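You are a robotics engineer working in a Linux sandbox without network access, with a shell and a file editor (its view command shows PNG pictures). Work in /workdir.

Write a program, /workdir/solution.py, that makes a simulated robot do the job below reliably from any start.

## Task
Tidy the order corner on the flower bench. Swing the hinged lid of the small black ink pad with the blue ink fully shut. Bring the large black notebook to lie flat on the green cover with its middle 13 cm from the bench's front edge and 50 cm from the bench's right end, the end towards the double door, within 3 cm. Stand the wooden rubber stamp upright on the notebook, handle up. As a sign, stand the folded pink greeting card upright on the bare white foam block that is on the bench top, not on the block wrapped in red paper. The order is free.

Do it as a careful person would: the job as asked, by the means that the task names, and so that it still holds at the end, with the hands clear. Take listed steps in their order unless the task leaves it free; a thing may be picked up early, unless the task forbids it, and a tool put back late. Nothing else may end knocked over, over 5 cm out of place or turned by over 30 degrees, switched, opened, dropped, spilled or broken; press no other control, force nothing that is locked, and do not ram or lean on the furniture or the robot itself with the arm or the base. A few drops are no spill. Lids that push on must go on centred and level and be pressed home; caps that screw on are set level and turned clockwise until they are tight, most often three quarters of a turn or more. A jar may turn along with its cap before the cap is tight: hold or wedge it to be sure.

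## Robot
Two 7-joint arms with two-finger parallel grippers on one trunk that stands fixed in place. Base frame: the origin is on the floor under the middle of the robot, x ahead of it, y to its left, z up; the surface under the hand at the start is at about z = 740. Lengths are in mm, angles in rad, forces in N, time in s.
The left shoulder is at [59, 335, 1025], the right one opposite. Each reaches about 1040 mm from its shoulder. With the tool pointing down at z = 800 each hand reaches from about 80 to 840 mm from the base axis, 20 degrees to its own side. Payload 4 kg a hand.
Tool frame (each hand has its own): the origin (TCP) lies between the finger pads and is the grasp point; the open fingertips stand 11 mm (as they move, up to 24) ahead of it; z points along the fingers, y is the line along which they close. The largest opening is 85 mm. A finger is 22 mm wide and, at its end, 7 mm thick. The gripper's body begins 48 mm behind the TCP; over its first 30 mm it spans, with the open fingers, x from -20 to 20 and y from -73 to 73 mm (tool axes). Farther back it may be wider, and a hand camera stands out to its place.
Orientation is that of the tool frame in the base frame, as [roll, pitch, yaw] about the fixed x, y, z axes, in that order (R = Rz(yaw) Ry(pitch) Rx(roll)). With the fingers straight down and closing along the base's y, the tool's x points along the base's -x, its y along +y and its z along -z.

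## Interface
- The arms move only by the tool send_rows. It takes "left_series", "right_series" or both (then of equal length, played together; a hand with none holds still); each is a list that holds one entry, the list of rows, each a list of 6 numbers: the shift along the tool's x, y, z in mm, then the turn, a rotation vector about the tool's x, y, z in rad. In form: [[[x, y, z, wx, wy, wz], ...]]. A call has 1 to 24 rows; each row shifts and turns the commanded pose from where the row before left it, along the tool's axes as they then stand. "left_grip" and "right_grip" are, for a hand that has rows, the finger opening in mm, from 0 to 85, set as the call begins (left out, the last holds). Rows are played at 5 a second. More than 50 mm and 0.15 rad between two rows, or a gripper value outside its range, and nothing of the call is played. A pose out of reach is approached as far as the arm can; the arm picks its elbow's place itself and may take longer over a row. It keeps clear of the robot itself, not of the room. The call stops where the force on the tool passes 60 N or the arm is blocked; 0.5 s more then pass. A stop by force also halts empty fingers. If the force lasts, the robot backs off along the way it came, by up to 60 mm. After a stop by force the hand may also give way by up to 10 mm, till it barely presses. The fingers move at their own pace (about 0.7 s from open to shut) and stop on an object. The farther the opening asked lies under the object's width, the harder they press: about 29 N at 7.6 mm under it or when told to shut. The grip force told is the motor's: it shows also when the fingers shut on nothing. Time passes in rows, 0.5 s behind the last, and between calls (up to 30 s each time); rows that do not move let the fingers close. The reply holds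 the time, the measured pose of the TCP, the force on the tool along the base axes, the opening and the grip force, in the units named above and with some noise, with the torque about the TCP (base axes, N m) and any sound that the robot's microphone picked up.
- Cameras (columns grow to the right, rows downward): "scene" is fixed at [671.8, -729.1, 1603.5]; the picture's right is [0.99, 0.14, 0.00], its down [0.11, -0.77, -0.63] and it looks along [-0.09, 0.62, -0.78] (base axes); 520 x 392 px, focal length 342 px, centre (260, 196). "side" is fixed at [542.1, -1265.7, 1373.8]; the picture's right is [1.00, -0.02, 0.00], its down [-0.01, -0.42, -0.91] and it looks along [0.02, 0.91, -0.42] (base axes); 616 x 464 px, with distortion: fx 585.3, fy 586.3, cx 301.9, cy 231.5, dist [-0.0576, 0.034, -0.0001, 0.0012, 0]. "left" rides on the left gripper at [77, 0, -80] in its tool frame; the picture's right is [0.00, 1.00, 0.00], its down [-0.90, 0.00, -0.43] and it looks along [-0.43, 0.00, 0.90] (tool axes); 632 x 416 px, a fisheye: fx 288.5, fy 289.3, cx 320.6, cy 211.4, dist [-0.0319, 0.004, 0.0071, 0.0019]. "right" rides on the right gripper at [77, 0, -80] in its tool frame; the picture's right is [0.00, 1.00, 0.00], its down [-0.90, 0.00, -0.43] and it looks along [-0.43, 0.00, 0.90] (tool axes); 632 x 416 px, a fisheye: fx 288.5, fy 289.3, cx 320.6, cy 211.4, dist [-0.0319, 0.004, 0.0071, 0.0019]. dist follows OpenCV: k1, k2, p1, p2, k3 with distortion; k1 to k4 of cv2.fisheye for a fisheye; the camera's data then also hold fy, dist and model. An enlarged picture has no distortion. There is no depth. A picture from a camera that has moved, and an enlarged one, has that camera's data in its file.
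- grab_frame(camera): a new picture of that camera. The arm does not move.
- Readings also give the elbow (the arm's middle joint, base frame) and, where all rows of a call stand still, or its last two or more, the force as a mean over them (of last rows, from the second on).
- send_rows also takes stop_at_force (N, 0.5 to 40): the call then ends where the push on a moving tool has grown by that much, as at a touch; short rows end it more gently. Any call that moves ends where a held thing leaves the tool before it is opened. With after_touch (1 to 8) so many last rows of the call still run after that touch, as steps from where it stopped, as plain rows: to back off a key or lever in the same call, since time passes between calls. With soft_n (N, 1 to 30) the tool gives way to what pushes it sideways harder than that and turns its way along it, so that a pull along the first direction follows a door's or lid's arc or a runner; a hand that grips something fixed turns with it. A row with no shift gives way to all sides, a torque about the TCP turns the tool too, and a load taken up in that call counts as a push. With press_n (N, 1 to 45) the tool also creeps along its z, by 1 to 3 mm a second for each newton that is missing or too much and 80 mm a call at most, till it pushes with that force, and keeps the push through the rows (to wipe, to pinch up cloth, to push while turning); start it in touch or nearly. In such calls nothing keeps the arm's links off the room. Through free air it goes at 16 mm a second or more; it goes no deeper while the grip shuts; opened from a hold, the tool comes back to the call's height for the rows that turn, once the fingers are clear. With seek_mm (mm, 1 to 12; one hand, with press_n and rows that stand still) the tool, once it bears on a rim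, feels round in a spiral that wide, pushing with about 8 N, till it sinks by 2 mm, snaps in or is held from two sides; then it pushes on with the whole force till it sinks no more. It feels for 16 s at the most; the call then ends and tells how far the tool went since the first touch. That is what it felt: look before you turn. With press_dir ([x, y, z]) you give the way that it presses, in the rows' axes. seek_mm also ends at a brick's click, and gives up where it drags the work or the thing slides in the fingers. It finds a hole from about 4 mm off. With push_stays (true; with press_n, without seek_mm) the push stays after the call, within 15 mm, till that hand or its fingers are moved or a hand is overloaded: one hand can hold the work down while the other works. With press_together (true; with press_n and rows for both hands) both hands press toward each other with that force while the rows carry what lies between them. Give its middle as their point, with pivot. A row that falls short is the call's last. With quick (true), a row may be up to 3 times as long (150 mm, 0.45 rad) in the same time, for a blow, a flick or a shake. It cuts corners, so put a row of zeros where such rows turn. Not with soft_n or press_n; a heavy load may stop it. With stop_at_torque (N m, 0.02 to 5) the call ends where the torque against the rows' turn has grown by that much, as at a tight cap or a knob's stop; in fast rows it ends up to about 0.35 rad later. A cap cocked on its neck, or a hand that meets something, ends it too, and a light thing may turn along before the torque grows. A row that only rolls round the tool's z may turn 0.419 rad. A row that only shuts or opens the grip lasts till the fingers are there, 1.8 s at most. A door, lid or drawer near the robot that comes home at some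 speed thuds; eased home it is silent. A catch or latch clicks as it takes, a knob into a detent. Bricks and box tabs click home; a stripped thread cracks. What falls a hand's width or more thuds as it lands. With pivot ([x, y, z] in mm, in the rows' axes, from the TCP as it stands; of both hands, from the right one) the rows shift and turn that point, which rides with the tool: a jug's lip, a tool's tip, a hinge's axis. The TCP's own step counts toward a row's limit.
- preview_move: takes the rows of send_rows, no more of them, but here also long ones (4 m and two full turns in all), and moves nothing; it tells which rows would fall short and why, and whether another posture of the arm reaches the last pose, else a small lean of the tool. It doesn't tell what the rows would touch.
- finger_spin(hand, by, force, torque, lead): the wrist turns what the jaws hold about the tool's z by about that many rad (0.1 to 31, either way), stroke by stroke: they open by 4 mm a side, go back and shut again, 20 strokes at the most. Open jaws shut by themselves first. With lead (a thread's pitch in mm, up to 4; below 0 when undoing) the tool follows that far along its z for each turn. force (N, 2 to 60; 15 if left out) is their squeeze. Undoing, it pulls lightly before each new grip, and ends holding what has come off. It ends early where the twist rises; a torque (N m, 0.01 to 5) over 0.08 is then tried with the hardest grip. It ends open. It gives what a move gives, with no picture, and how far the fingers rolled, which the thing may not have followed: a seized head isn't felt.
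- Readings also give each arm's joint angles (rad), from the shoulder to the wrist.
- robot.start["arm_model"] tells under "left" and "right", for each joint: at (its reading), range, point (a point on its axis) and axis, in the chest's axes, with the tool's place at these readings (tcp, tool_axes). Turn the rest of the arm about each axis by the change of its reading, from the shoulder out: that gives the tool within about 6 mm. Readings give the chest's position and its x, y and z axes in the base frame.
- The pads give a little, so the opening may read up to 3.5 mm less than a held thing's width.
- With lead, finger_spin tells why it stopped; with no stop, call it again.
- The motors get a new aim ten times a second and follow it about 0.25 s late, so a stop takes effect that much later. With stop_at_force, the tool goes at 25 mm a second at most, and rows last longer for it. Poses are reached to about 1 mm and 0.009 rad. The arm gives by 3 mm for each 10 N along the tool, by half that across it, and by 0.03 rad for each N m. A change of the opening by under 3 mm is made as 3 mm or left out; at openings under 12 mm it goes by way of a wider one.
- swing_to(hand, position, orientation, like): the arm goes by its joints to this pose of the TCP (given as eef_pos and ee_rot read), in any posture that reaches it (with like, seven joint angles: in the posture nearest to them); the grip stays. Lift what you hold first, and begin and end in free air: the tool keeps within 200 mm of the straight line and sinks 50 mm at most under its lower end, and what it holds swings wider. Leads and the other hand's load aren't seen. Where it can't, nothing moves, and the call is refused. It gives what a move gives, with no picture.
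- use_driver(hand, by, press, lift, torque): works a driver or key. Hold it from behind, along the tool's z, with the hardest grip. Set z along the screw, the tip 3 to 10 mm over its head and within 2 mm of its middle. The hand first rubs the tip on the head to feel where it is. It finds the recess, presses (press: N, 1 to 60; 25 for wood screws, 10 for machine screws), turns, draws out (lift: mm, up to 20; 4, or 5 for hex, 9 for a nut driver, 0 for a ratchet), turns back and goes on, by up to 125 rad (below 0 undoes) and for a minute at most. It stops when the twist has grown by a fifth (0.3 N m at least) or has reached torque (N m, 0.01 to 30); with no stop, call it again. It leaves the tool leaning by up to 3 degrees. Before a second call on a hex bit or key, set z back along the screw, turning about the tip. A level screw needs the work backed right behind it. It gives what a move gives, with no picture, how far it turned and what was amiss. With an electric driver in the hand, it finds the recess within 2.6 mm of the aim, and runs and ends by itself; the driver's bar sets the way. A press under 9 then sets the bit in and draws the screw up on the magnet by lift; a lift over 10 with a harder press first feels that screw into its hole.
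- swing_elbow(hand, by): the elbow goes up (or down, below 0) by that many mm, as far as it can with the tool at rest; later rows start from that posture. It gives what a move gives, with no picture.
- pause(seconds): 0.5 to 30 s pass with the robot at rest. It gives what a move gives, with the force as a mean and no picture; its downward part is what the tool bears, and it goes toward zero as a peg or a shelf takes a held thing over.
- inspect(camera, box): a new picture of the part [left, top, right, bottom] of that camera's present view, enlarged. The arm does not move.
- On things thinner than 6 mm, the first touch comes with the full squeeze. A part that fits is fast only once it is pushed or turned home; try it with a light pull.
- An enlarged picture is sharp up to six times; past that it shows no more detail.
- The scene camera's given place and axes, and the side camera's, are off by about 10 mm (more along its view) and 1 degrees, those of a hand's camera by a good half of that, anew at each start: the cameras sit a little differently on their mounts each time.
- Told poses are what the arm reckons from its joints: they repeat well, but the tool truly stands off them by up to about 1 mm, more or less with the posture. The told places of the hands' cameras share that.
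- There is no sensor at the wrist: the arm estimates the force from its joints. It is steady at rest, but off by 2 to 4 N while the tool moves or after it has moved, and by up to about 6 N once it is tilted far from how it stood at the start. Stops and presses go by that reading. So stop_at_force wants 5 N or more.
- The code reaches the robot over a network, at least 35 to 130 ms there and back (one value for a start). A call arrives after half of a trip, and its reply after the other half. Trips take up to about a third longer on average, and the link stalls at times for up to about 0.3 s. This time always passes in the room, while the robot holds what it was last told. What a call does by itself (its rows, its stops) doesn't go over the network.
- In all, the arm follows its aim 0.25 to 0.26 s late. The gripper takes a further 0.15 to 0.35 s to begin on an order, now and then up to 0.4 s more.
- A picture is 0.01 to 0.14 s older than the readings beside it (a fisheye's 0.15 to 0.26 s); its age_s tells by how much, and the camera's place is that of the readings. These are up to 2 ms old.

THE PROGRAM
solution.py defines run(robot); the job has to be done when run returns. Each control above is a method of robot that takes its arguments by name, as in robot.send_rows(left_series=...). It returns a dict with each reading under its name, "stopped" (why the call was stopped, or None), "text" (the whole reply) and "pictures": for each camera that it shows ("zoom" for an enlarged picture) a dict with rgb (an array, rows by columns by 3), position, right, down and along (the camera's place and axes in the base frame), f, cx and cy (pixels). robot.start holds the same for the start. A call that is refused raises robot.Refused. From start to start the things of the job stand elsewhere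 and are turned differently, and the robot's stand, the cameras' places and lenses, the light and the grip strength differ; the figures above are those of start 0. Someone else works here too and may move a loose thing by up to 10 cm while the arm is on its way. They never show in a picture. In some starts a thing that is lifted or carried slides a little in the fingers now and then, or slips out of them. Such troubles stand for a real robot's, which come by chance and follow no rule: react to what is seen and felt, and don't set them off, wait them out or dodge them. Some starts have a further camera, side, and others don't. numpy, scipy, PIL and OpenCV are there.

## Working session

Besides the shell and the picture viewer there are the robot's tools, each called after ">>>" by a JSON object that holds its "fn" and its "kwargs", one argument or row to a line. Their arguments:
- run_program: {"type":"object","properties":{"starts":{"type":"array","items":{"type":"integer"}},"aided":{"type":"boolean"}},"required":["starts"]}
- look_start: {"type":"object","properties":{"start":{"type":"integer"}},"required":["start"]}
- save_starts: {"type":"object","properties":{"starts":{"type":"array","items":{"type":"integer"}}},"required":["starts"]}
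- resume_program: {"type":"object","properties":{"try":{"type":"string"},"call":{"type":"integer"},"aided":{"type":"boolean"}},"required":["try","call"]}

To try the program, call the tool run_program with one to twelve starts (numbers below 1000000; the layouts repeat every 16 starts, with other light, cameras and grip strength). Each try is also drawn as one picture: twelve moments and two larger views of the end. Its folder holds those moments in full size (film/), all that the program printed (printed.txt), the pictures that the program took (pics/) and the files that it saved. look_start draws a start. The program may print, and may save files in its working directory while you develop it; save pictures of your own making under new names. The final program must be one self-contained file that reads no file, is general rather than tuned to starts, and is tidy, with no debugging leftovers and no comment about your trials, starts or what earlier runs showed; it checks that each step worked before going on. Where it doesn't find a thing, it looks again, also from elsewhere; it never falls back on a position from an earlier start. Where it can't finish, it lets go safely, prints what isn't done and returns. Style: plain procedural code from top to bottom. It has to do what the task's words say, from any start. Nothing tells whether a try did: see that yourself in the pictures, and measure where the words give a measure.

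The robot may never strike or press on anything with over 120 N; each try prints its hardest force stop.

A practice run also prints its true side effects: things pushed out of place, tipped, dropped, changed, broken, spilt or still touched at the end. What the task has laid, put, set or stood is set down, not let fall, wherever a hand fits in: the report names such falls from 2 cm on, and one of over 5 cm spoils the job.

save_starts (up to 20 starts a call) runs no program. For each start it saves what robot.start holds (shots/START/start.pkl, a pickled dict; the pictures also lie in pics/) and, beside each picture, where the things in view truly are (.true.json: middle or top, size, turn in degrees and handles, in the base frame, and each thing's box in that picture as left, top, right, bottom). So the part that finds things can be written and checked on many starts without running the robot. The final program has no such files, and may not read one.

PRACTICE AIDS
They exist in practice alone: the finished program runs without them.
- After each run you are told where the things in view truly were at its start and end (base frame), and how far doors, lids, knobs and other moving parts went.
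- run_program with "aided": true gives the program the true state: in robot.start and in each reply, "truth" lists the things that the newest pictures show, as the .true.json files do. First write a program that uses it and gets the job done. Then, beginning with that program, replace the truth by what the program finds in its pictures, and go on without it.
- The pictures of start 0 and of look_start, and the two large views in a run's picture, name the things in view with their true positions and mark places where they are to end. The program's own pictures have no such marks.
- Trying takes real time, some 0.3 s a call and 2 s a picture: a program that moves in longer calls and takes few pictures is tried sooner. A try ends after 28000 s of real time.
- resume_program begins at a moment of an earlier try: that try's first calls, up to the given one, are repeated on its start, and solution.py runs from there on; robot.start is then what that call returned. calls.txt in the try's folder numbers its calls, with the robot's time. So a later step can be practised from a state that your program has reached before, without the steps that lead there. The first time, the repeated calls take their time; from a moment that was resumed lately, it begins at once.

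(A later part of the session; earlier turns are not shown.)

>>> {"fn": "run_program", "kwargs": {
  "starts": [268,269,270,271,272,273,274,275,276,277,278,279]
}}

```text
start 268: the program ran to its end; ended at 363 s after 216 calls; force stops 0; side effects: none; picture: runs/033_start268/film.png
truly, at the start (base frame, mm): ink pad lid middle [636.0, -260.0, 788.0], turned to 110.2 degrees (shut 0.0, open 150.0); notebook middle [586.0, -58.0, 746.0], turned -60.0 degrees; green bench cover top [512.0, -74.0, 740.0], turned -90.0 degrees; rubber stamp middle [632.0, -484.0, 779.0], turned 113.0 degrees; greeting card middle [446.0, 219.0, 814.0], turned -134.0 degrees; foam block middle [859.0, 276.0, 763.0], turned -54.0 degrees; ink pad middle [580.0, -260.0, 747.0], turned 0.0 degrees
truly, at the end (base frame, mm): ink pad lid middle [579.0, -260.0, 760.0], turned to -0.0 degrees (shut 0.0, open 150.0); notebook middle [510.0, -26.0, 746.0], turned -55.0 degrees; green bench cover top [512.0, -74.0, 740.0], turned -90.0 degrees; rubber stamp middle [510.0, -31.0, 792.0], turned 106.0 degrees; greeting card middle [856.0, 265.0, 860.0], turned 156.0 degrees; foam block middle [859.0, 276.0, 763.0], turned -54.0 degrees; ink pad middle [580.0, -260.0, 747.0], turned 0.0 degrees
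truly, parts that move: ink pad lid turns from 0 (shut) to 150 (open) degrees: 110.2 at the start, -0 to 110.2 on the way, -0 at the end; tool drawer slides from 0 (shut) to 300 (open) mm: 0 at the start, 0 to 0 on the way, 0 at the end; ribbon drawer slides from 0 (shut) to 300 (open) mm: 0 at the start, 0 to 0 on the way, 0 at the end
All done.

start 269: the program ran to its end; ended at 362 s after 214 calls; force stops 0; side effects: none; picture: runs/033_start269/film.png
truly, at the start (base frame, mm): ink pad lid middle [636.0, -260.0, 788.0], turned to 110.2 degrees (shut 0.0, open 150.0); notebook middle [538.0, 69.0, 746.0], turned -60.0 degrees; green bench cover top [512.0, -74.0, 740.0], turned -90.0 degrees; rubber stamp middle [640.0, -359.0, 779.0], turned 146.0 degrees; greeting card middle [562.0, 493.0, 814.0], turned 71.0 degrees; foam block middle [859.0, 276.0, 763.0], turned -54.0 degrees; ink pad middle [580.0, -260.0, 747.0], turned 0.0 degrees; tool drawer middle [575.0, -198.0, 617.0], slid to 0.0 (shut 0.0, open 300.0); gold wrapping sheet middle [787.0, -373.0, 747.0], its own corners [[699.0, -301.0, 750.0], [715.0, -462.0, 740.0], [874.0, -448.0, 740.0], [860.0, -284.0, 740.0]], 100% lying open; black paper offcut middle [807.0, -197.0, 744.0], its own corners [[733.0, -140.0, 756.0], [750.0, -255.0, 751.0], [875.0, -279.0, 741.0], [869.0, -115.0, 740.0]], 100% lying open
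truly, at the end (base frame, mm): ink pad lid middle [579.0, -260.0, 760.0], turned to -0.0 degrees (shut 0.0, open 150.0); notebook middle [515.0, -23.0, 746.0], turned -49.0 degrees; green bench cover top [512.0, -74.0, 740.0], turned -90.0 degrees; rubber stamp middle [516.0, -25.0, 792.0], turned 158.0 degrees; greeting card middle [852.0, 267.0, 860.0], turned 140.0 degrees; foam block middle [860.0, 276.0, 763.0], turned -54.0 degrees; ink pad middle [580.0, -260.0, 747.0], turned 0.0 degrees; strip of tape middle [396.0, 606.0, 740.0], its own corners [[366.0, 609.0, 740.0], [367.0, 597.0, 740.0], [427.0, 603.0, 740.0], [425.0, 615.0, 740.0]], 100% lying open
truly, parts that move: ink pad lid turns from 0 (shut) to 150 (open) degrees: 110.2 at the start, -0 to 110.2 on the way, -0 at the end; tool drawer slides from 0 (shut) to 300 (open) mm: 0 at the start, 0 to 0 on the way, 0 at the end; ribbon drawer slides from 0 (shut) to 300 (open) mm: 0 at the start, 0 to 0 on the way, 0 at the end
All done.

start 270: the program ran to its end; ended at 358 s after 207 calls; force stops 0; side effects: none; picture: runs/033_start270/film.png
truly, at the start (base frame, mm): ink pad lid middle [586.0, -260.0, 788.0], turned to 110.2 degrees (shut 0.0, open 150.0); notebook middle [520.0, 132.0, 746.0], turned -60.0 degrees; green bench cover top [462.0, -74.0, 740.0], turned -90.0 degrees; rubber stamp middle [366.0, -295.0, 779.0], turned 41.0 degrees; greeting card middle [557.0, 433.0, 814.0], turned 75.0 degrees; foam block middle [809.0, 276.0, 763.0], turned -54.0 degrees; ink pad middle [530.0, -260.0, 747.0], turned 0.0 degrees; bright blossom spray middle [885.0, 169.0, 766.0], turned -90.0 degrees
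truly, at the end (base frame, mm): ink pad lid middle [529.0, -260.0, 760.0], turned to -0.0 degrees (shut 0.0, open 150.0); notebook middle [464.0, -25.0, 746.0], turned -56.0 degrees; green bench cover top [462.0, -74.0, 740.0], turned -90.0 degrees; rubber stamp middle [467.0, -29.0, 792.0], turned 31.0 degrees; greeting card middle [798.0, 272.0, 860.0], turned 123.0 degrees; foam block middle [810.0, 276.0, 763.0], turned -54.0 degrees; ink pad middle [529.0, -260.0, 747.0], turned 0.0 degrees
truly, parts that move: ink pad lid turns from 0 (shut) to 150 (open) degrees: 110.2 at the start, -0 to 110.2 on the way, -0 at the end
All done.

start 271: the program ran to its end; ended at 397 s after 243 calls; force stops 0; side effects: none; picture: runs/033_start271/film.png
truly, at the start (base frame, mm): ink pad lid middle [636.0, -310.0, 788.0], turned to 110.2 degrees (shut 0.0, open 150.0); notebook middle [553.0, 106.0, 746.0], turned -60.0 degrees; green bench cover top [512.0, -124.0, 740.0], turned -90.0 degrees; rubber stamp middle [550.0, -439.0, 779.0], turned -156.0 degrees; greeting card middle [432.0, 323.0, 814.0], turned -62.0 degrees; foam block middle [859.0, 226.0, 763.0], turned -54.0 degrees; ink pad middle [580.0, -310.0, 747.0], turned 0.0 degrees; ribbon drawer middle [575.0, 295.0, 617.0], slid to 0.0 (shut 0.0, open 300.0)
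truly, at the end (base frame, mm): ink pad lid middle [579.0, -310.0, 760.0], turned to -0.0 degrees (shut 0.0, open 150.0); notebook middle [515.0, -76.0, 746.0], turned -55.0 degrees; green bench cover top [512.0, -124.0, 740.0], turned -90.0 degrees; rubber stamp middle [513.0, -72.0, 792.0], turned -146.0 degrees; greeting card middle [860.0, 214.0, 860.0], turned -167.0 degrees; foam block middle [859.0, 226.0, 763.0], turned -54.0 degrees; ink pad middle [580.0, -310.0, 747.0], turned 0.0 degrees
truly, parts that move: ink pad lid turns from 0 (shut) to 150 (open) degrees: 110.2 at the start, -0 to 110.2 on the way, -0 at the end; ribbon drawer slides from 0 (shut) to 300 (open) mm: 0 at the start, 0 to 0 on the way, 0 at the end; tool drawer slides from 0 (shut) to 300 (open) mm: 0 at the start, 0 to 0 on the way, 0 at the end
All done.

start 272: the program ran to its end; ended at 548 s after 311 calls; force stops 0; side effects: none; picture: runs/033_start272/film.png
truly, at the start (base frame, mm): ink pad lid middle [636.0, -260.0, 788.0], turned to 110.2 degrees (shut 0.0, open 150.0); notebook middle [485.0, 197.0, 746.0], turned -60.0 degrees; green bench cover top [512.0, -74.0, 740.0], turned -90.0 degrees; rubber stamp middle [636.0, -507.0, 779.0], turned -19.0 degrees; greeting card middle [633.0, 514.0, 814.0], turned 17.0 degrees; foam block middle [859.0, 276.0, 763.0], turned -54.0 degrees; ink pad middle [580.0, -260.0, 747.0], turned 0.0 degrees
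truly, at the end (base frame, mm): ink pad lid middle [579.0, -260.0, 760.0], turned to -0.0 degrees (shut 0.0, open 150.0); notebook middle [511.0, -24.0, 746.0], turned -52.0 degrees; green bench cover top [512.0, -74.0, 740.0], turned -90.0 degrees; rubber stamp middle [514.0, -27.0, 792.0], turned -13.0 degrees; greeting card middle [854.0, 266.0, 860.0], turned 154.0 degrees; foam block middle [859.0, 276.0, 763.0], turned -54.0 degrees; ink pad middle [579.0, -260.0, 747.0], turned 0.0 degrees
truly, parts that move: ink pad lid turns from 0 (shut) to 150 (open) degrees: 110.2 at the start, -0 to 110.2 on the way, -0 at the end; tool drawer slides from 0 (shut) to 300 (open) mm: 0 at the start, 0 to 0 on the way, 0 at the end; ribbon drawer slides from 0 (shut) to 300 (open) mm: 0 at the start, 0 to 0 on the way, 0 at the end
lay_notebook: the notebook is not where it was
stand_stamp: the right hand was stopped: stopped in row 7 (right hand): the held thing left the tool; the commanded pose is now the measured one
All done.

start 273: the program ran to its end; ended at 341 s after 207 calls; force stops 0; side effects: none; picture: runs/033_start273/film.png
truly, at the start (base frame, mm): ink pad lid middle [636.0, -260.0, 788.0], turned to 110.2 degrees (shut 0.0, open 150.0); notebook middle [515.0, 41.0, 746.0], turned -60.0 degrees; green bench cover top [512.0, -74.0, 740.0], turned -90.0 degrees; rubber stamp middle [416.0, -221.0, 779.0], turned -23.0 degrees; greeting card middle [458.0, 361.0, 814.0], turned -50.0 degrees; foam block middle [859.0, 276.0, 763.0], turned -54.0 degrees; ink pad middle [580.0, -260.0, 747.0], turned 0.0 degrees
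truly, at the end (base frame, mm): ink pad lid middle [579.0, -260.0, 760.0], turned to -0.0 degrees (shut 0.0, open 150.0); notebook middle [512.0, -25.0, 746.0], turned -50.0 degrees; green bench cover top [512.0, -74.0, 740.0], turned -90.0 degrees; rubber stamp middle [513.0, -28.0, 792.0], turned -18.0 degrees; greeting card middle [863.0, 263.0, 860.0], turned -160.0 degrees; foam block middle [859.0, 276.0, 763.0], turned -54.0 degrees; ink pad middle [580.0, -260.0, 747.0], turned 0.0 degrees; strip of tape middle [396.0, 606.0, 740.0], its own corners [[366.0, 609.0, 740.0], [367.0, 597.0, 740.0], [427.0, 603.0, 740.0], [425.0, 615.0, 740.0]], 100% lying open
truly, parts that move: ink pad lid turns from 0 (shut) to 150 (open) degrees: 110.2 at the start, -0 to 110.2 on the way, -0 at the end; tool drawer slides from 0 (shut) to 300 (open) mm: 0 at the start, 0 to 0 on the way, 0 at the end; ribbon drawer slides from 0 (shut) to 300 (open) mm: 0 at the start, 0 to 0 on the way, 0 at the end
All done.

start 274: the program ran to its end; ended at 341 s after 211 calls; force stops 0; side effects: none; picture: runs/033_start274/film.png
truly, at the start (base frame, mm): ink pad lid middle [586.0, -310.0, 788.0], turned to 110.2 degrees (shut 0.0, open 150.0); notebook middle [437.0, 53.0, 746.0], turned -60.0 degrees; green bench cover top [462.0, -124.0, 740.0], turned -90.0 degrees; rubber stamp middle [482.0, -516.0, 779.0], turned -144.0 degrees; greeting card middle [484.0, 317.0, 814.0], turned -163.0 degrees; foam block middle [809.0, 226.0, 763.0], turned -54.0 degrees; ink pad middle [530.0, -310.0, 747.0], turned 0.0 degrees; black paper offcut middle [757.0, -247.0, 744.0], its own corners [[683.0, -190.0, 756.0], [700.0, -305.0, 751.0], [825.0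, -329.0, 741.0], [819.0, -165.0, 740.0]], 100% lying open; gold wrapping sheet middle [737.0, -423.0, 747.0], its own corners [[649.0, -351.0, 750.0], [665.0, -512.0, 740.0], [824.0, -498.0, 740.0], [810.0, -334.0, 740.0]], 100% lying open
truly, at the end (base frame, mm): ink pad lid middle [528.0, -310.0, 760.0], turned to -0.0 degrees (shut 0.0, open 150.0); notebook middle [459.0, -76.0, 746.0], turned -51.0 degrees; green bench cover top [462.0, -124.0, 740.0], turned -90.0 degrees; rubber stamp middle [460.0, -75.0, 792.0], turned -134.0 degrees; greeting card middle [799.0, 217.0, 860.0], turned 147.0 degrees; foam block middle [809.0, 226.0, 763.0], turned -54.0 degrees; ink pad middle [529.0, -310.0, 747.0], turned 0.0 degrees
truly, parts that move: ink pad lid turns from 0 (shut) to 150 (open) degrees: 110.2 at the start, -0 to 110.2 on the way, -0 at the end
All done.

start 275: the program ran to its end; ended at 393 s after 216 calls; force stops 0; side effects: none; picture: runs/033_start275/film.png
truly, at the start (base frame, mm): ink pad lid middle [686.0, -310.0, 788.0], turned to 110.2 degrees (shut 0.0, open 150.0); notebook middle [532.0, 20.0, 746.0], turned -60.0 degrees; green bench cover top [562.0, -124.0, 740.0], turned -90.0 degrees; rubber stamp middle [707.0, -517.0, 779.0], turned 144.0 degrees; greeting card middle [616.0, 432.0, 814.0], turned 148.0 degrees; foam block middle [909.0, 226.0, 763.0], turned -54.0 degrees; ink pad middle [630.0, -310.0, 747.0], turned 0.0 degrees; tool drawer middle [625.0, -248.0, 617.0], slid to 0.0 (shut 0.0, open 300.0)
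truly, at the end (base frame, mm): ink pad lid middle [629.0, -310.0, 760.0], turned to -0.0 degrees (shut 0.0, open 150.0); notebook middle [562.0, -78.0, 746.0], turned -58.0 degrees; green bench cover top [562.0, -124.0, 740.0], turned -90.0 degrees; rubber stamp middle [564.0, -82.0, 792.0], turned 140.0 degrees; greeting card middle [900.0, 220.0, 860.0], turned 138.0 degrees; foam block middle [909.0, 226.0, 763.0], turned -54.0 degrees; ink pad middle [630.0, -310.0, 747.0], turned 0.0 degrees
truly, parts that move: ink pad lid turns from 0 (shut) to 150 (open) degrees: 110.2 at the start, -0 to 110.2 on the way, -0 at the end; tool drawer slides from 0 (shut) to 300 (open) mm: 0 at the start, 0 to 0 on the way, 0 at the end; ribbon drawer slides from 0 (shut) to 300 (open) mm: 0 at the start, 0 to 0 on the way, 0 at the end
All done.

start 276: the program ran to its end; ended at 344 s after 207 calls; force stops 0; side effects: none; picture: runs/033_start276/film.png
truly, at the start (base frame, mm): ink pad lid middle [636.0, -260.0, 788.0], turned to 110.2 degrees (shut 0.0, open 150.0); notebook middle [477.0, 113.0, 746.0], turned -60.0 degrees; green bench cover top [512.0, -74.0, 740.0], turned -90.0 degrees; rubber stamp middle [606.0, -402.0, 779.0], turned 15.0 degrees; greeting card middle [441.0, 337.0, 814.0], turned -123.0 degrees; foam block middle [859.0, 276.0, 763.0], turned -54.0 degrees; ink pad middle [580.0, -260.0, 747.0], turned 0.0 degrees; gold wrapping sheet middle [787.0, -373.0, 747.0], its own corners [[699.0, -301.0, 750.0], [715.0, -462.0, 740.0], [874.0, -448.0, 740.0], [860.0, -284.0, 740.0]], 100% lying open; black paper offcut middle [807.0, -197.0, 744.0], its own corners [[733.0, -140.0, 756.0], [750.0, -255.0, 751.0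], [875.0, -279.0, 741.0], [869.0, -115.0, 740.0]], 100% lying open
truly, at the end (base frame, mm): ink pad lid middle [578.0, -260.0, 760.0], turned to -0.0 degrees (shut 0.0, open 150.0); notebook middle [509.0, -27.0, 746.0], turned -60.0 degrees; green bench cover top [512.0, -74.0, 740.0], turned -90.0 degrees; rubber stamp middle [511.0, -27.0, 792.0], turned 25.0 degrees; greeting card middle [853.0, 267.0, 860.0], turned 147.0 degrees; foam block middle [859.0, 276.0, 763.0], turned -54.0 degrees; ink pad middle [579.0, -260.0, 747.0], turned 0.0 degrees
truly, parts that move: ink pad lid turns from 0 (shut) to 150 (open) degrees: 110.2 at the start, -0 to 110.2 on the way, -0 at the end; tool drawer slides from 0 (shut) to 300 (open) mm: 0 at the start, 0 to 0 on the way, 0 at the end; ribbon drawer slides from 0 (shut) to 300 (open) mm: 0 at the start, 0 to 0 on the way, 0 at the end
All done.

start 277: the program ran to its end; ended at 380 s after 209 calls; force stops 0; side effects: none; picture: runs/033_start277/film.png
truly, at the start (base frame, mm): ink pad lid middle [636.0, -210.0, 788.0], turned to 110.2 degrees (shut 0.0, open 150.0); notebook middle [505.0, 233.0, 746.0], turned -60.0 degrees; green bench cover top [512.0, -24.0, 740.0], turned -90.0 degrees; rubber stamp middle [434.0, -191.0, 779.0], turned 65.0 degrees; greeting card middle [516.0, 567.0, 814.0], turned -124.0 degrees; foam block middle [859.0, 326.0, 763.0], turned -54.0 degrees; ink pad middle [580.0, -210.0, 747.0], turned 0.0 degrees; black paper offcut middle [807.0, -147.0, 744.0], its own corners [[733.0, -90.0, 756.0], [750.0, -205.0, 751.0], [875.0, -229.0, 741.0], [869.0, -65.0, 740.0]], 100% lying open; gold wrapping sheet middle [787.0, -323.0, 747.0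], its own corners [[699.0, -251.0, 750.0], [715.0, -412.0, 740.0], [874.0, -398.0, 740.0], [860.0, -234.0, 740.0]], 100% lying open; short maroon offcut middle [836.0, -159.0, 742.0], its own corners [[795.0, -131.0, 742.0], [780.0, -206.0, 748.0], [891.0, -234.0, 741.0], [878.0, -65.0, 740.0]], 100% lying open
truly, at the end (base frame, mm): ink pad lid middle [579.0, -210.0, 760.0], turned to -0.0 degrees (shut 0.0, open 150.0); notebook middle [508.0, 32.0, 746.0], turned -41.0 degrees; green bench cover top [512.0, -24.0, 740.0], turned -90.0 degrees; rubber stamp middle [511.0, 29.0, 792.0], turned 89.0 degrees; greeting card middle [858.0, 314.0, 860.0], turned 166.0 degrees; foam block middle [859.0, 326.0, 763.0], turned -54.0 degrees; ink pad middle [580.0, -210.0, 747.0], turned 0.0 degrees
truly, parts that move: ink pad lid turns from 0 (shut) to 150 (open) degrees: 110.2 at the start, -0 to 110.2 on the way, -0 at the end
All done.

start 278: the program ran to its end; ended at 368 s after 207 calls; force stops 0; side effects: none; picture: runs/033_start278/film.png
truly, at the start (base frame, mm): ink pad lid middle [636.0, -310.0, 788.0], turned to 110.2 degrees (shut 0.0, open 150.0); notebook middle [485.0, 79.0, 746.0], turned -60.0 degrees; green bench cover top [512.0, -124.0, 740.0], turned -90.0 degrees; rubber stamp middle [623.0, -458.0, 779.0], turned 151.0 degrees; greeting card middle [663.0, 450.0, 814.0], turned 110.0 degrees; foam block middle [859.0, 226.0, 763.0], turned -54.0 degrees; ink pad middle [580.0, -310.0, 747.0], turned 0.0 degrees
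truly, at the end (base frame, mm): ink pad lid middle [579.0, -310.0, 760.0], turned to -0.0 degrees (shut 0.0, open 150.0); notebook middle [510.0, -72.0, 746.0], turned -51.0 degrees; green bench cover top [512.0, -124.0, 740.0], turned -90.0 degrees; rubber stamp middle [510.0, -71.0, 792.0], turned 166.0 degrees; greeting card middle [848.0, 222.0, 860.0], turned 121.0 degrees; foam block middle [859.0, 226.0, 763.0], turned -54.0 degrees; ink pad middle [580.0, -310.0, 747.0], turned 0.0 degrees
truly, parts that move: ink pad lid turns from 0 (shut) to 150 (open) degrees: 110.2 at the start, -0 to 110.2 on the way, -0 at the end; tool drawer slides from 0 (shut) to 300 (open) mm: 0 at the start, 0 to 0 on the way, 0 at the end; ribbon drawer slides from 0 (shut) to 300 (open) mm: 0 at the start, 0 to 0 on the way, 0 at the end
All done.

start 279: the program ran to its end; ended at 348 s after 211 calls; force stops 0; side effects: none; picture: runs/033_start279/film.png
truly, at the start (base frame, mm): ink pad lid middle [586.0, -260.0, 788.0], turned to 110.2 degrees (shut 0.0, open 150.0); notebook middle [536.0, 139.0, 746.0], turned -60.0 degrees; green bench cover top [462.0, -74.0, 740.0], turned -90.0 degrees; rubber stamp middle [516.0, -481.0, 779.0], turned 51.0 degrees; greeting card middle [501.0, 558.0, 814.0], turned -60.0 degrees; foam block middle [809.0, 276.0, 763.0], turned -54.0 degrees; ink pad middle [530.0, -260.0, 747.0], turned 0.0 degrees; gold wrapping sheet middle [737.0, -373.0, 747.0], its own corners [[649.0, -301.0, 750.0], [665.0, -462.0, 740.0], [824.0, -448.0, 740.0], [810.0, -284.0, 740.0]], 100% lying open; black paper offcut middle [757.0, -197.0, 744.0], its own corners [[683.0, -140.0, 756.0], [700.0, -255.0, 751.0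], [825.0, -279.0, 741.0], [819.0, -115.0, 740.0]], 100% lying open; short maroon offcut middle [786.0, -209.0, 742.0], its own corners [[745.0, -181.0, 742.0], [730.0, -256.0, 748.0], [841.0, -284.0, 741.0], [828.0, -115.0, 740.0]], 100% lying open
truly, at the end (base frame, mm): ink pad lid middle [528.0, -260.0, 760.0], turned to -0.0 degrees (shut 0.0, open 150.0); notebook middle [462.0, -23.0, 746.0], turned -54.0 degrees; green bench cover top [462.0, -74.0, 740.0], turned -90.0 degrees; rubber stamp middle [463.0, -23.0, 792.0], turned 36.0 degrees; greeting card middle [817.0, 264.0, 860.0], turned -128.0 degrees; foam block middle [809.0, 276.0, 763.0], turned -54.0 degrees; ink pad middle [529.0, -260.0, 747.0], turned 0.0 degrees
truly, parts that move: ink pad lid turns from 0 (shut) to 150 (open) degrees: 110.2 at the start, -0 to 110.2 on the way, -0 at the end
All done.
```

```bash
cd /workdir && cat > t_end.py <<'E'
import numpy as np, cv2
R={268:((512,-74),(510,-26),(510,-31),(856,265),(859,276)),269:((512,-74),(515,-23),(516,-25),(852,267),(860,276)),
270:((462,-74),(464,-25),(467,-29),(798,272),(810,276)),271:((512,-124),(515,-76),(513,-72),(860,214),(859,226)),
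272:((512,-74),(511,-24),(514,-27),(854,266),(859,276)),273:((512,-74),(512,-25),(513,-28),(863,263),(859,276)),
274:((462,-124),(459,-76),(460,-75),(799,217),(809,226)),275:((562,-124),(562,-78),(564,-82),(900,220),(909,226)),
276:((512,-74),(509,-27),(511,-27),(853,267),(859,276)),277:((512,-24),(508,32),(511,29),(858,314),(859,326)),
278:((512,-124),(510,-72),(510,-71),(848,222),(859,226)),279:((462,-74),(462,-23),(463,-23),(817,264),(809,276))}
ims=[]
for s,(c,n,st,cd,f) in R.items():
    d=lambda a,b: np.hypot(a[0]-b[0],a[1]-b[1])
    print(s,'notebook off goal %.0f'%d(n,(c[0],c[1]+40)),'stamp %.0f'%d(st,n),'card %.0f'%d(cd,f))
    im=cv2.imread(f'runs/033_start{s}/film.png')[600:1000,40:600].copy(); cv2.putText(im,str(s),(20,390),0,0.8,(255,255,255),2); ims.append(im)
cv2.imwrite('v/ends033.png',np.vstack([np.hstack(ims[i:i+3]) for i in range(0,12,3)]))
E
python3 t_end.py; md5sum solution.py; for s in $(seq 268 279); do cmp -s solution.py runs/033_start$s/solution.py && echo -n "same "; done; echo; python3 -m pyflakes solution.py; grep -n "#" solution.py | cut -c1-150
```

```text
268 notebook off goal 8 stamp 5 card 11
269 notebook off goal 11 stamp 2 card 12
270 notebook off goal 9 stamp 5 card 13
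271 notebook off goal 9 stamp 4 card 12
272 notebook off goal 10 stamp 4 card 11
273 notebook off goal 9 stamp 3 card 14
274 notebook off goal 9 stamp 1 card 13
275 notebook off goal 6 stamp 4 card 11
276 notebook off goal 8 stamp 2 card 11
277 notebook off goal 16 stamp 4 card 12
278 notebook off goal 12 stamp 1 card 12
279 notebook off goal 11 stamp 1 card 14
2608388ea4354fe827ad35e7b8474500  solution.py
same same same same same same same same same same same same 
13:TABLE = 740.0                       # height of the bench top
15:COVER_LENGTH, COVER_DEPTH = 905.0, 335.0    # from the right end and from the front edge
17:COVER_BRIGHTNESS = (52.0, 75.0)     # of its green in a well exposed picture
18:NOTEBOOK_PLACE = (130.0, 500.0)     # from the front edge and from the right end
19:TIP = 24.0                          # shut fingertips ahead of the TCP
22:HINGE = (37.0, 0.0, 14.0)           # in the ink pad's frame
23:LID_SWEEP = [(50, 52), (-22, 50), (-37, 42), (-47, 28), (-52, 16)]  # fingertips behind and above the hinge
27:HOLD = {"card": (0.5, 2.2), "stamp": (24.0, 36.0)}      # finger gaps of a good grip
28:CARRY_HEIGHT = {"card": 28.0, "stamp": 20.0}           # above what they pass over
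32:W = {}      # the robot, its latest readings and all that has been measured
35:# ---------------------------------------------------------------- poses
104:# ---------------------------------------------------------------- arm model and clearances
265:# ---------------------------------------------------------------- moving
384:# ---------------------------------------------------------------- cameras
566:# ---------------------------------------------------------------- finding things by their outlines
617:LABELLED_FACES = FACES["stamp"][0:4:2]     # the stamp's long sides bear labels, which look grey in the shade
634:    pink |= (hue > 290) & (saturation > 0.1) & (value > 0.72)      # colours pale in strong light
827:# ---------------------------------------------------------------- looking
964:# ---------------------------------------------------------------- reaching, carrying and setting down
1168:            goal, below = spot, None        # set it down right here, for a new grip
1217:# ---------------------------------------------------------------- the jobs: each gives True if it sees its work done
python3.13: No module named pyflakes
```

View /workdir/runs/033_start272/film.png

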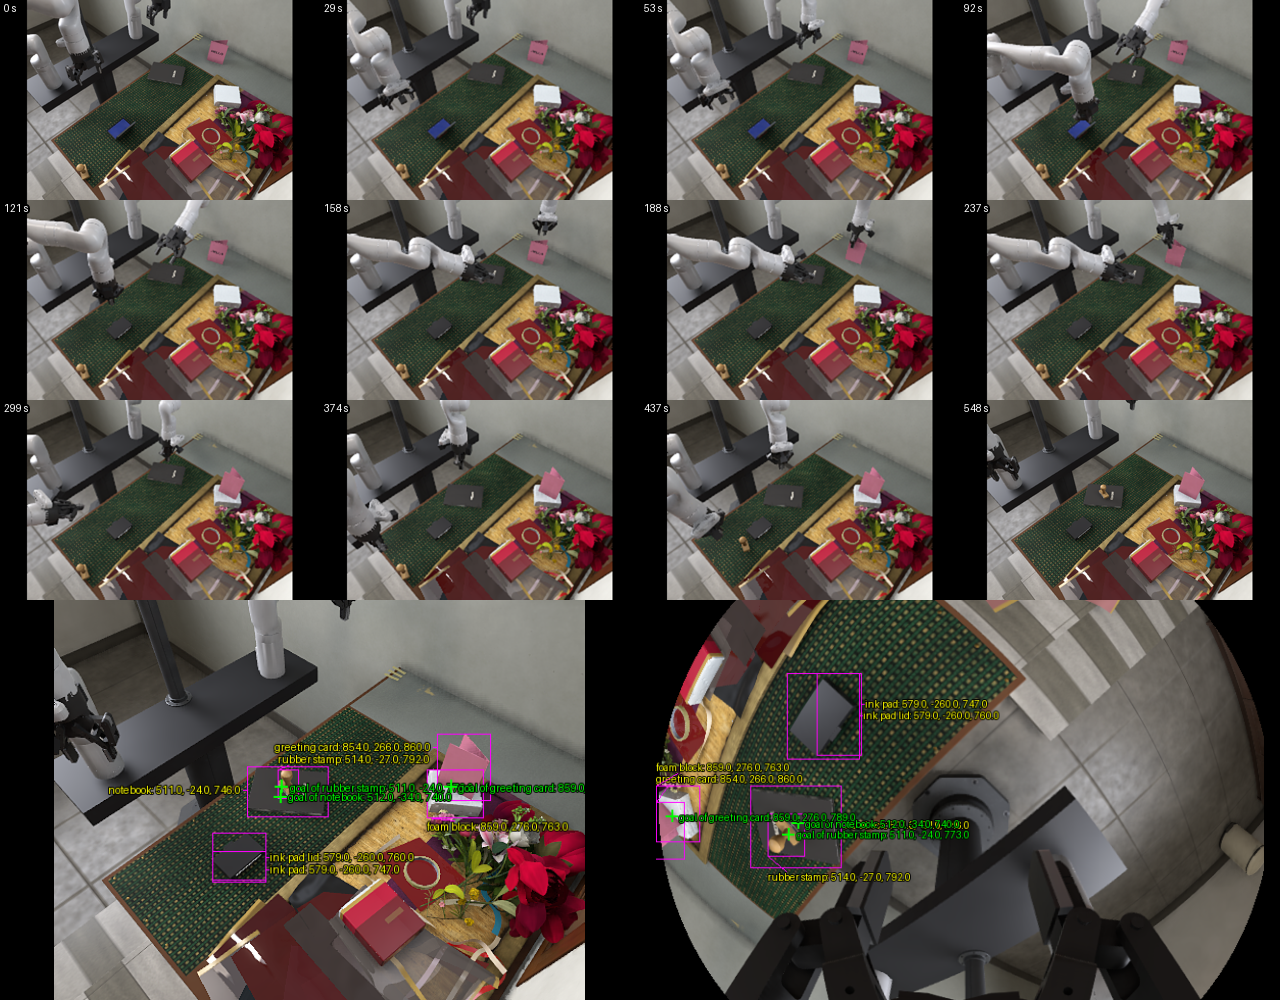

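View /workdir/v/ends033.png

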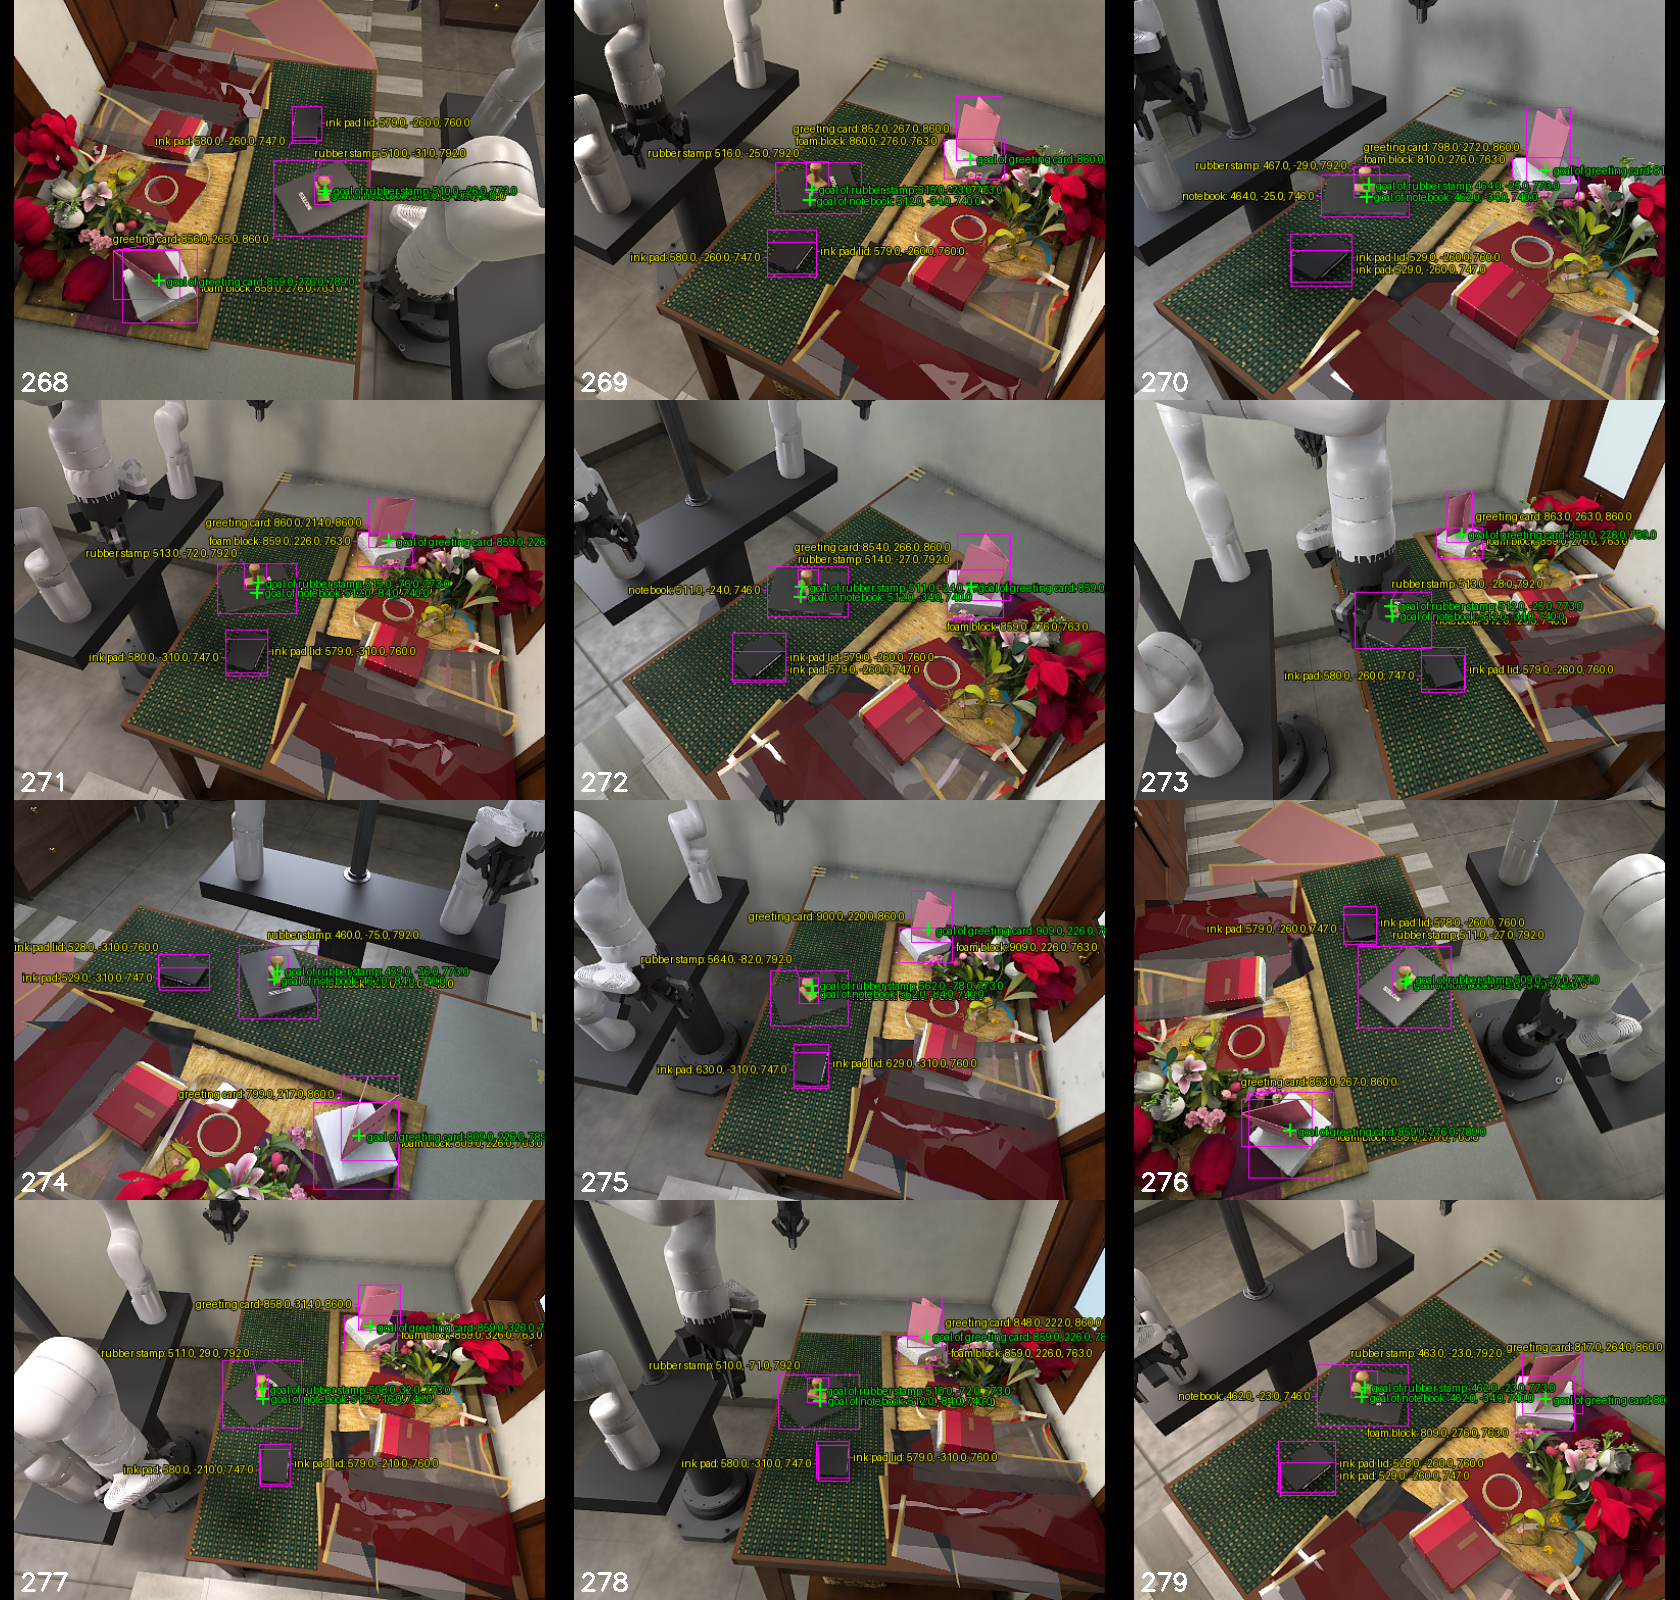

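```bash
cd /workdir && python3 - <<'E'
import ast,collections,builtins
t=ast.parse(open('solution.py').read())
loads=collections.Counter(n.id for n in ast.walk(t) if isinstance(n,ast.Name) and isinstance(n.ctx,ast.Load))
top=[n.name for n in t.body if isinstance(n,ast.FunctionDef)]
top+=[x.id for n in t.body if isinstance(n,ast.Assign) for g in n.targets for x in ast.walk(g) if isinstance(x,ast.Name)]
top+=[a.asname or a.name for n in t.body if isinstance(n,(ast.Import,ast.ImportFrom)) for a in n.names]
print('unused top-level:',[n for n in top if not loads[n]], 'defined twice:',[n for n,c in collections.Counter(top).items() if c>1])
for f in t.body:
    if isinstance(f,ast.FunctionDef):
        L={n.id for n in ast.walk(f) if isinstance(n,ast.Name) and isinstance(n.ctx,ast.Load)}
        S={n.id for n in ast.walk(f) if isinstance(n,ast.Name) and isinstance(n.ctx,ast.Store)}|{a.arg for a in ast.walk(f) if isinstance(a,ast.arg)}|{n.name for n in ast.walk(f) if isinstance(n,(ast.FunctionDef,ast.ExceptHandler)) and n is not f}
        u=S-L-{'_'}; m=L-S-set(top)-set(dir(builtins))
        if u or m: print(f.name,'unused',u,'undefined',m)
E
md5sum solution.py
```

```text
unused top-level: ['run'] defined twice: []
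2608388ea4354fe827ad35e7b8474500  solution.py
```

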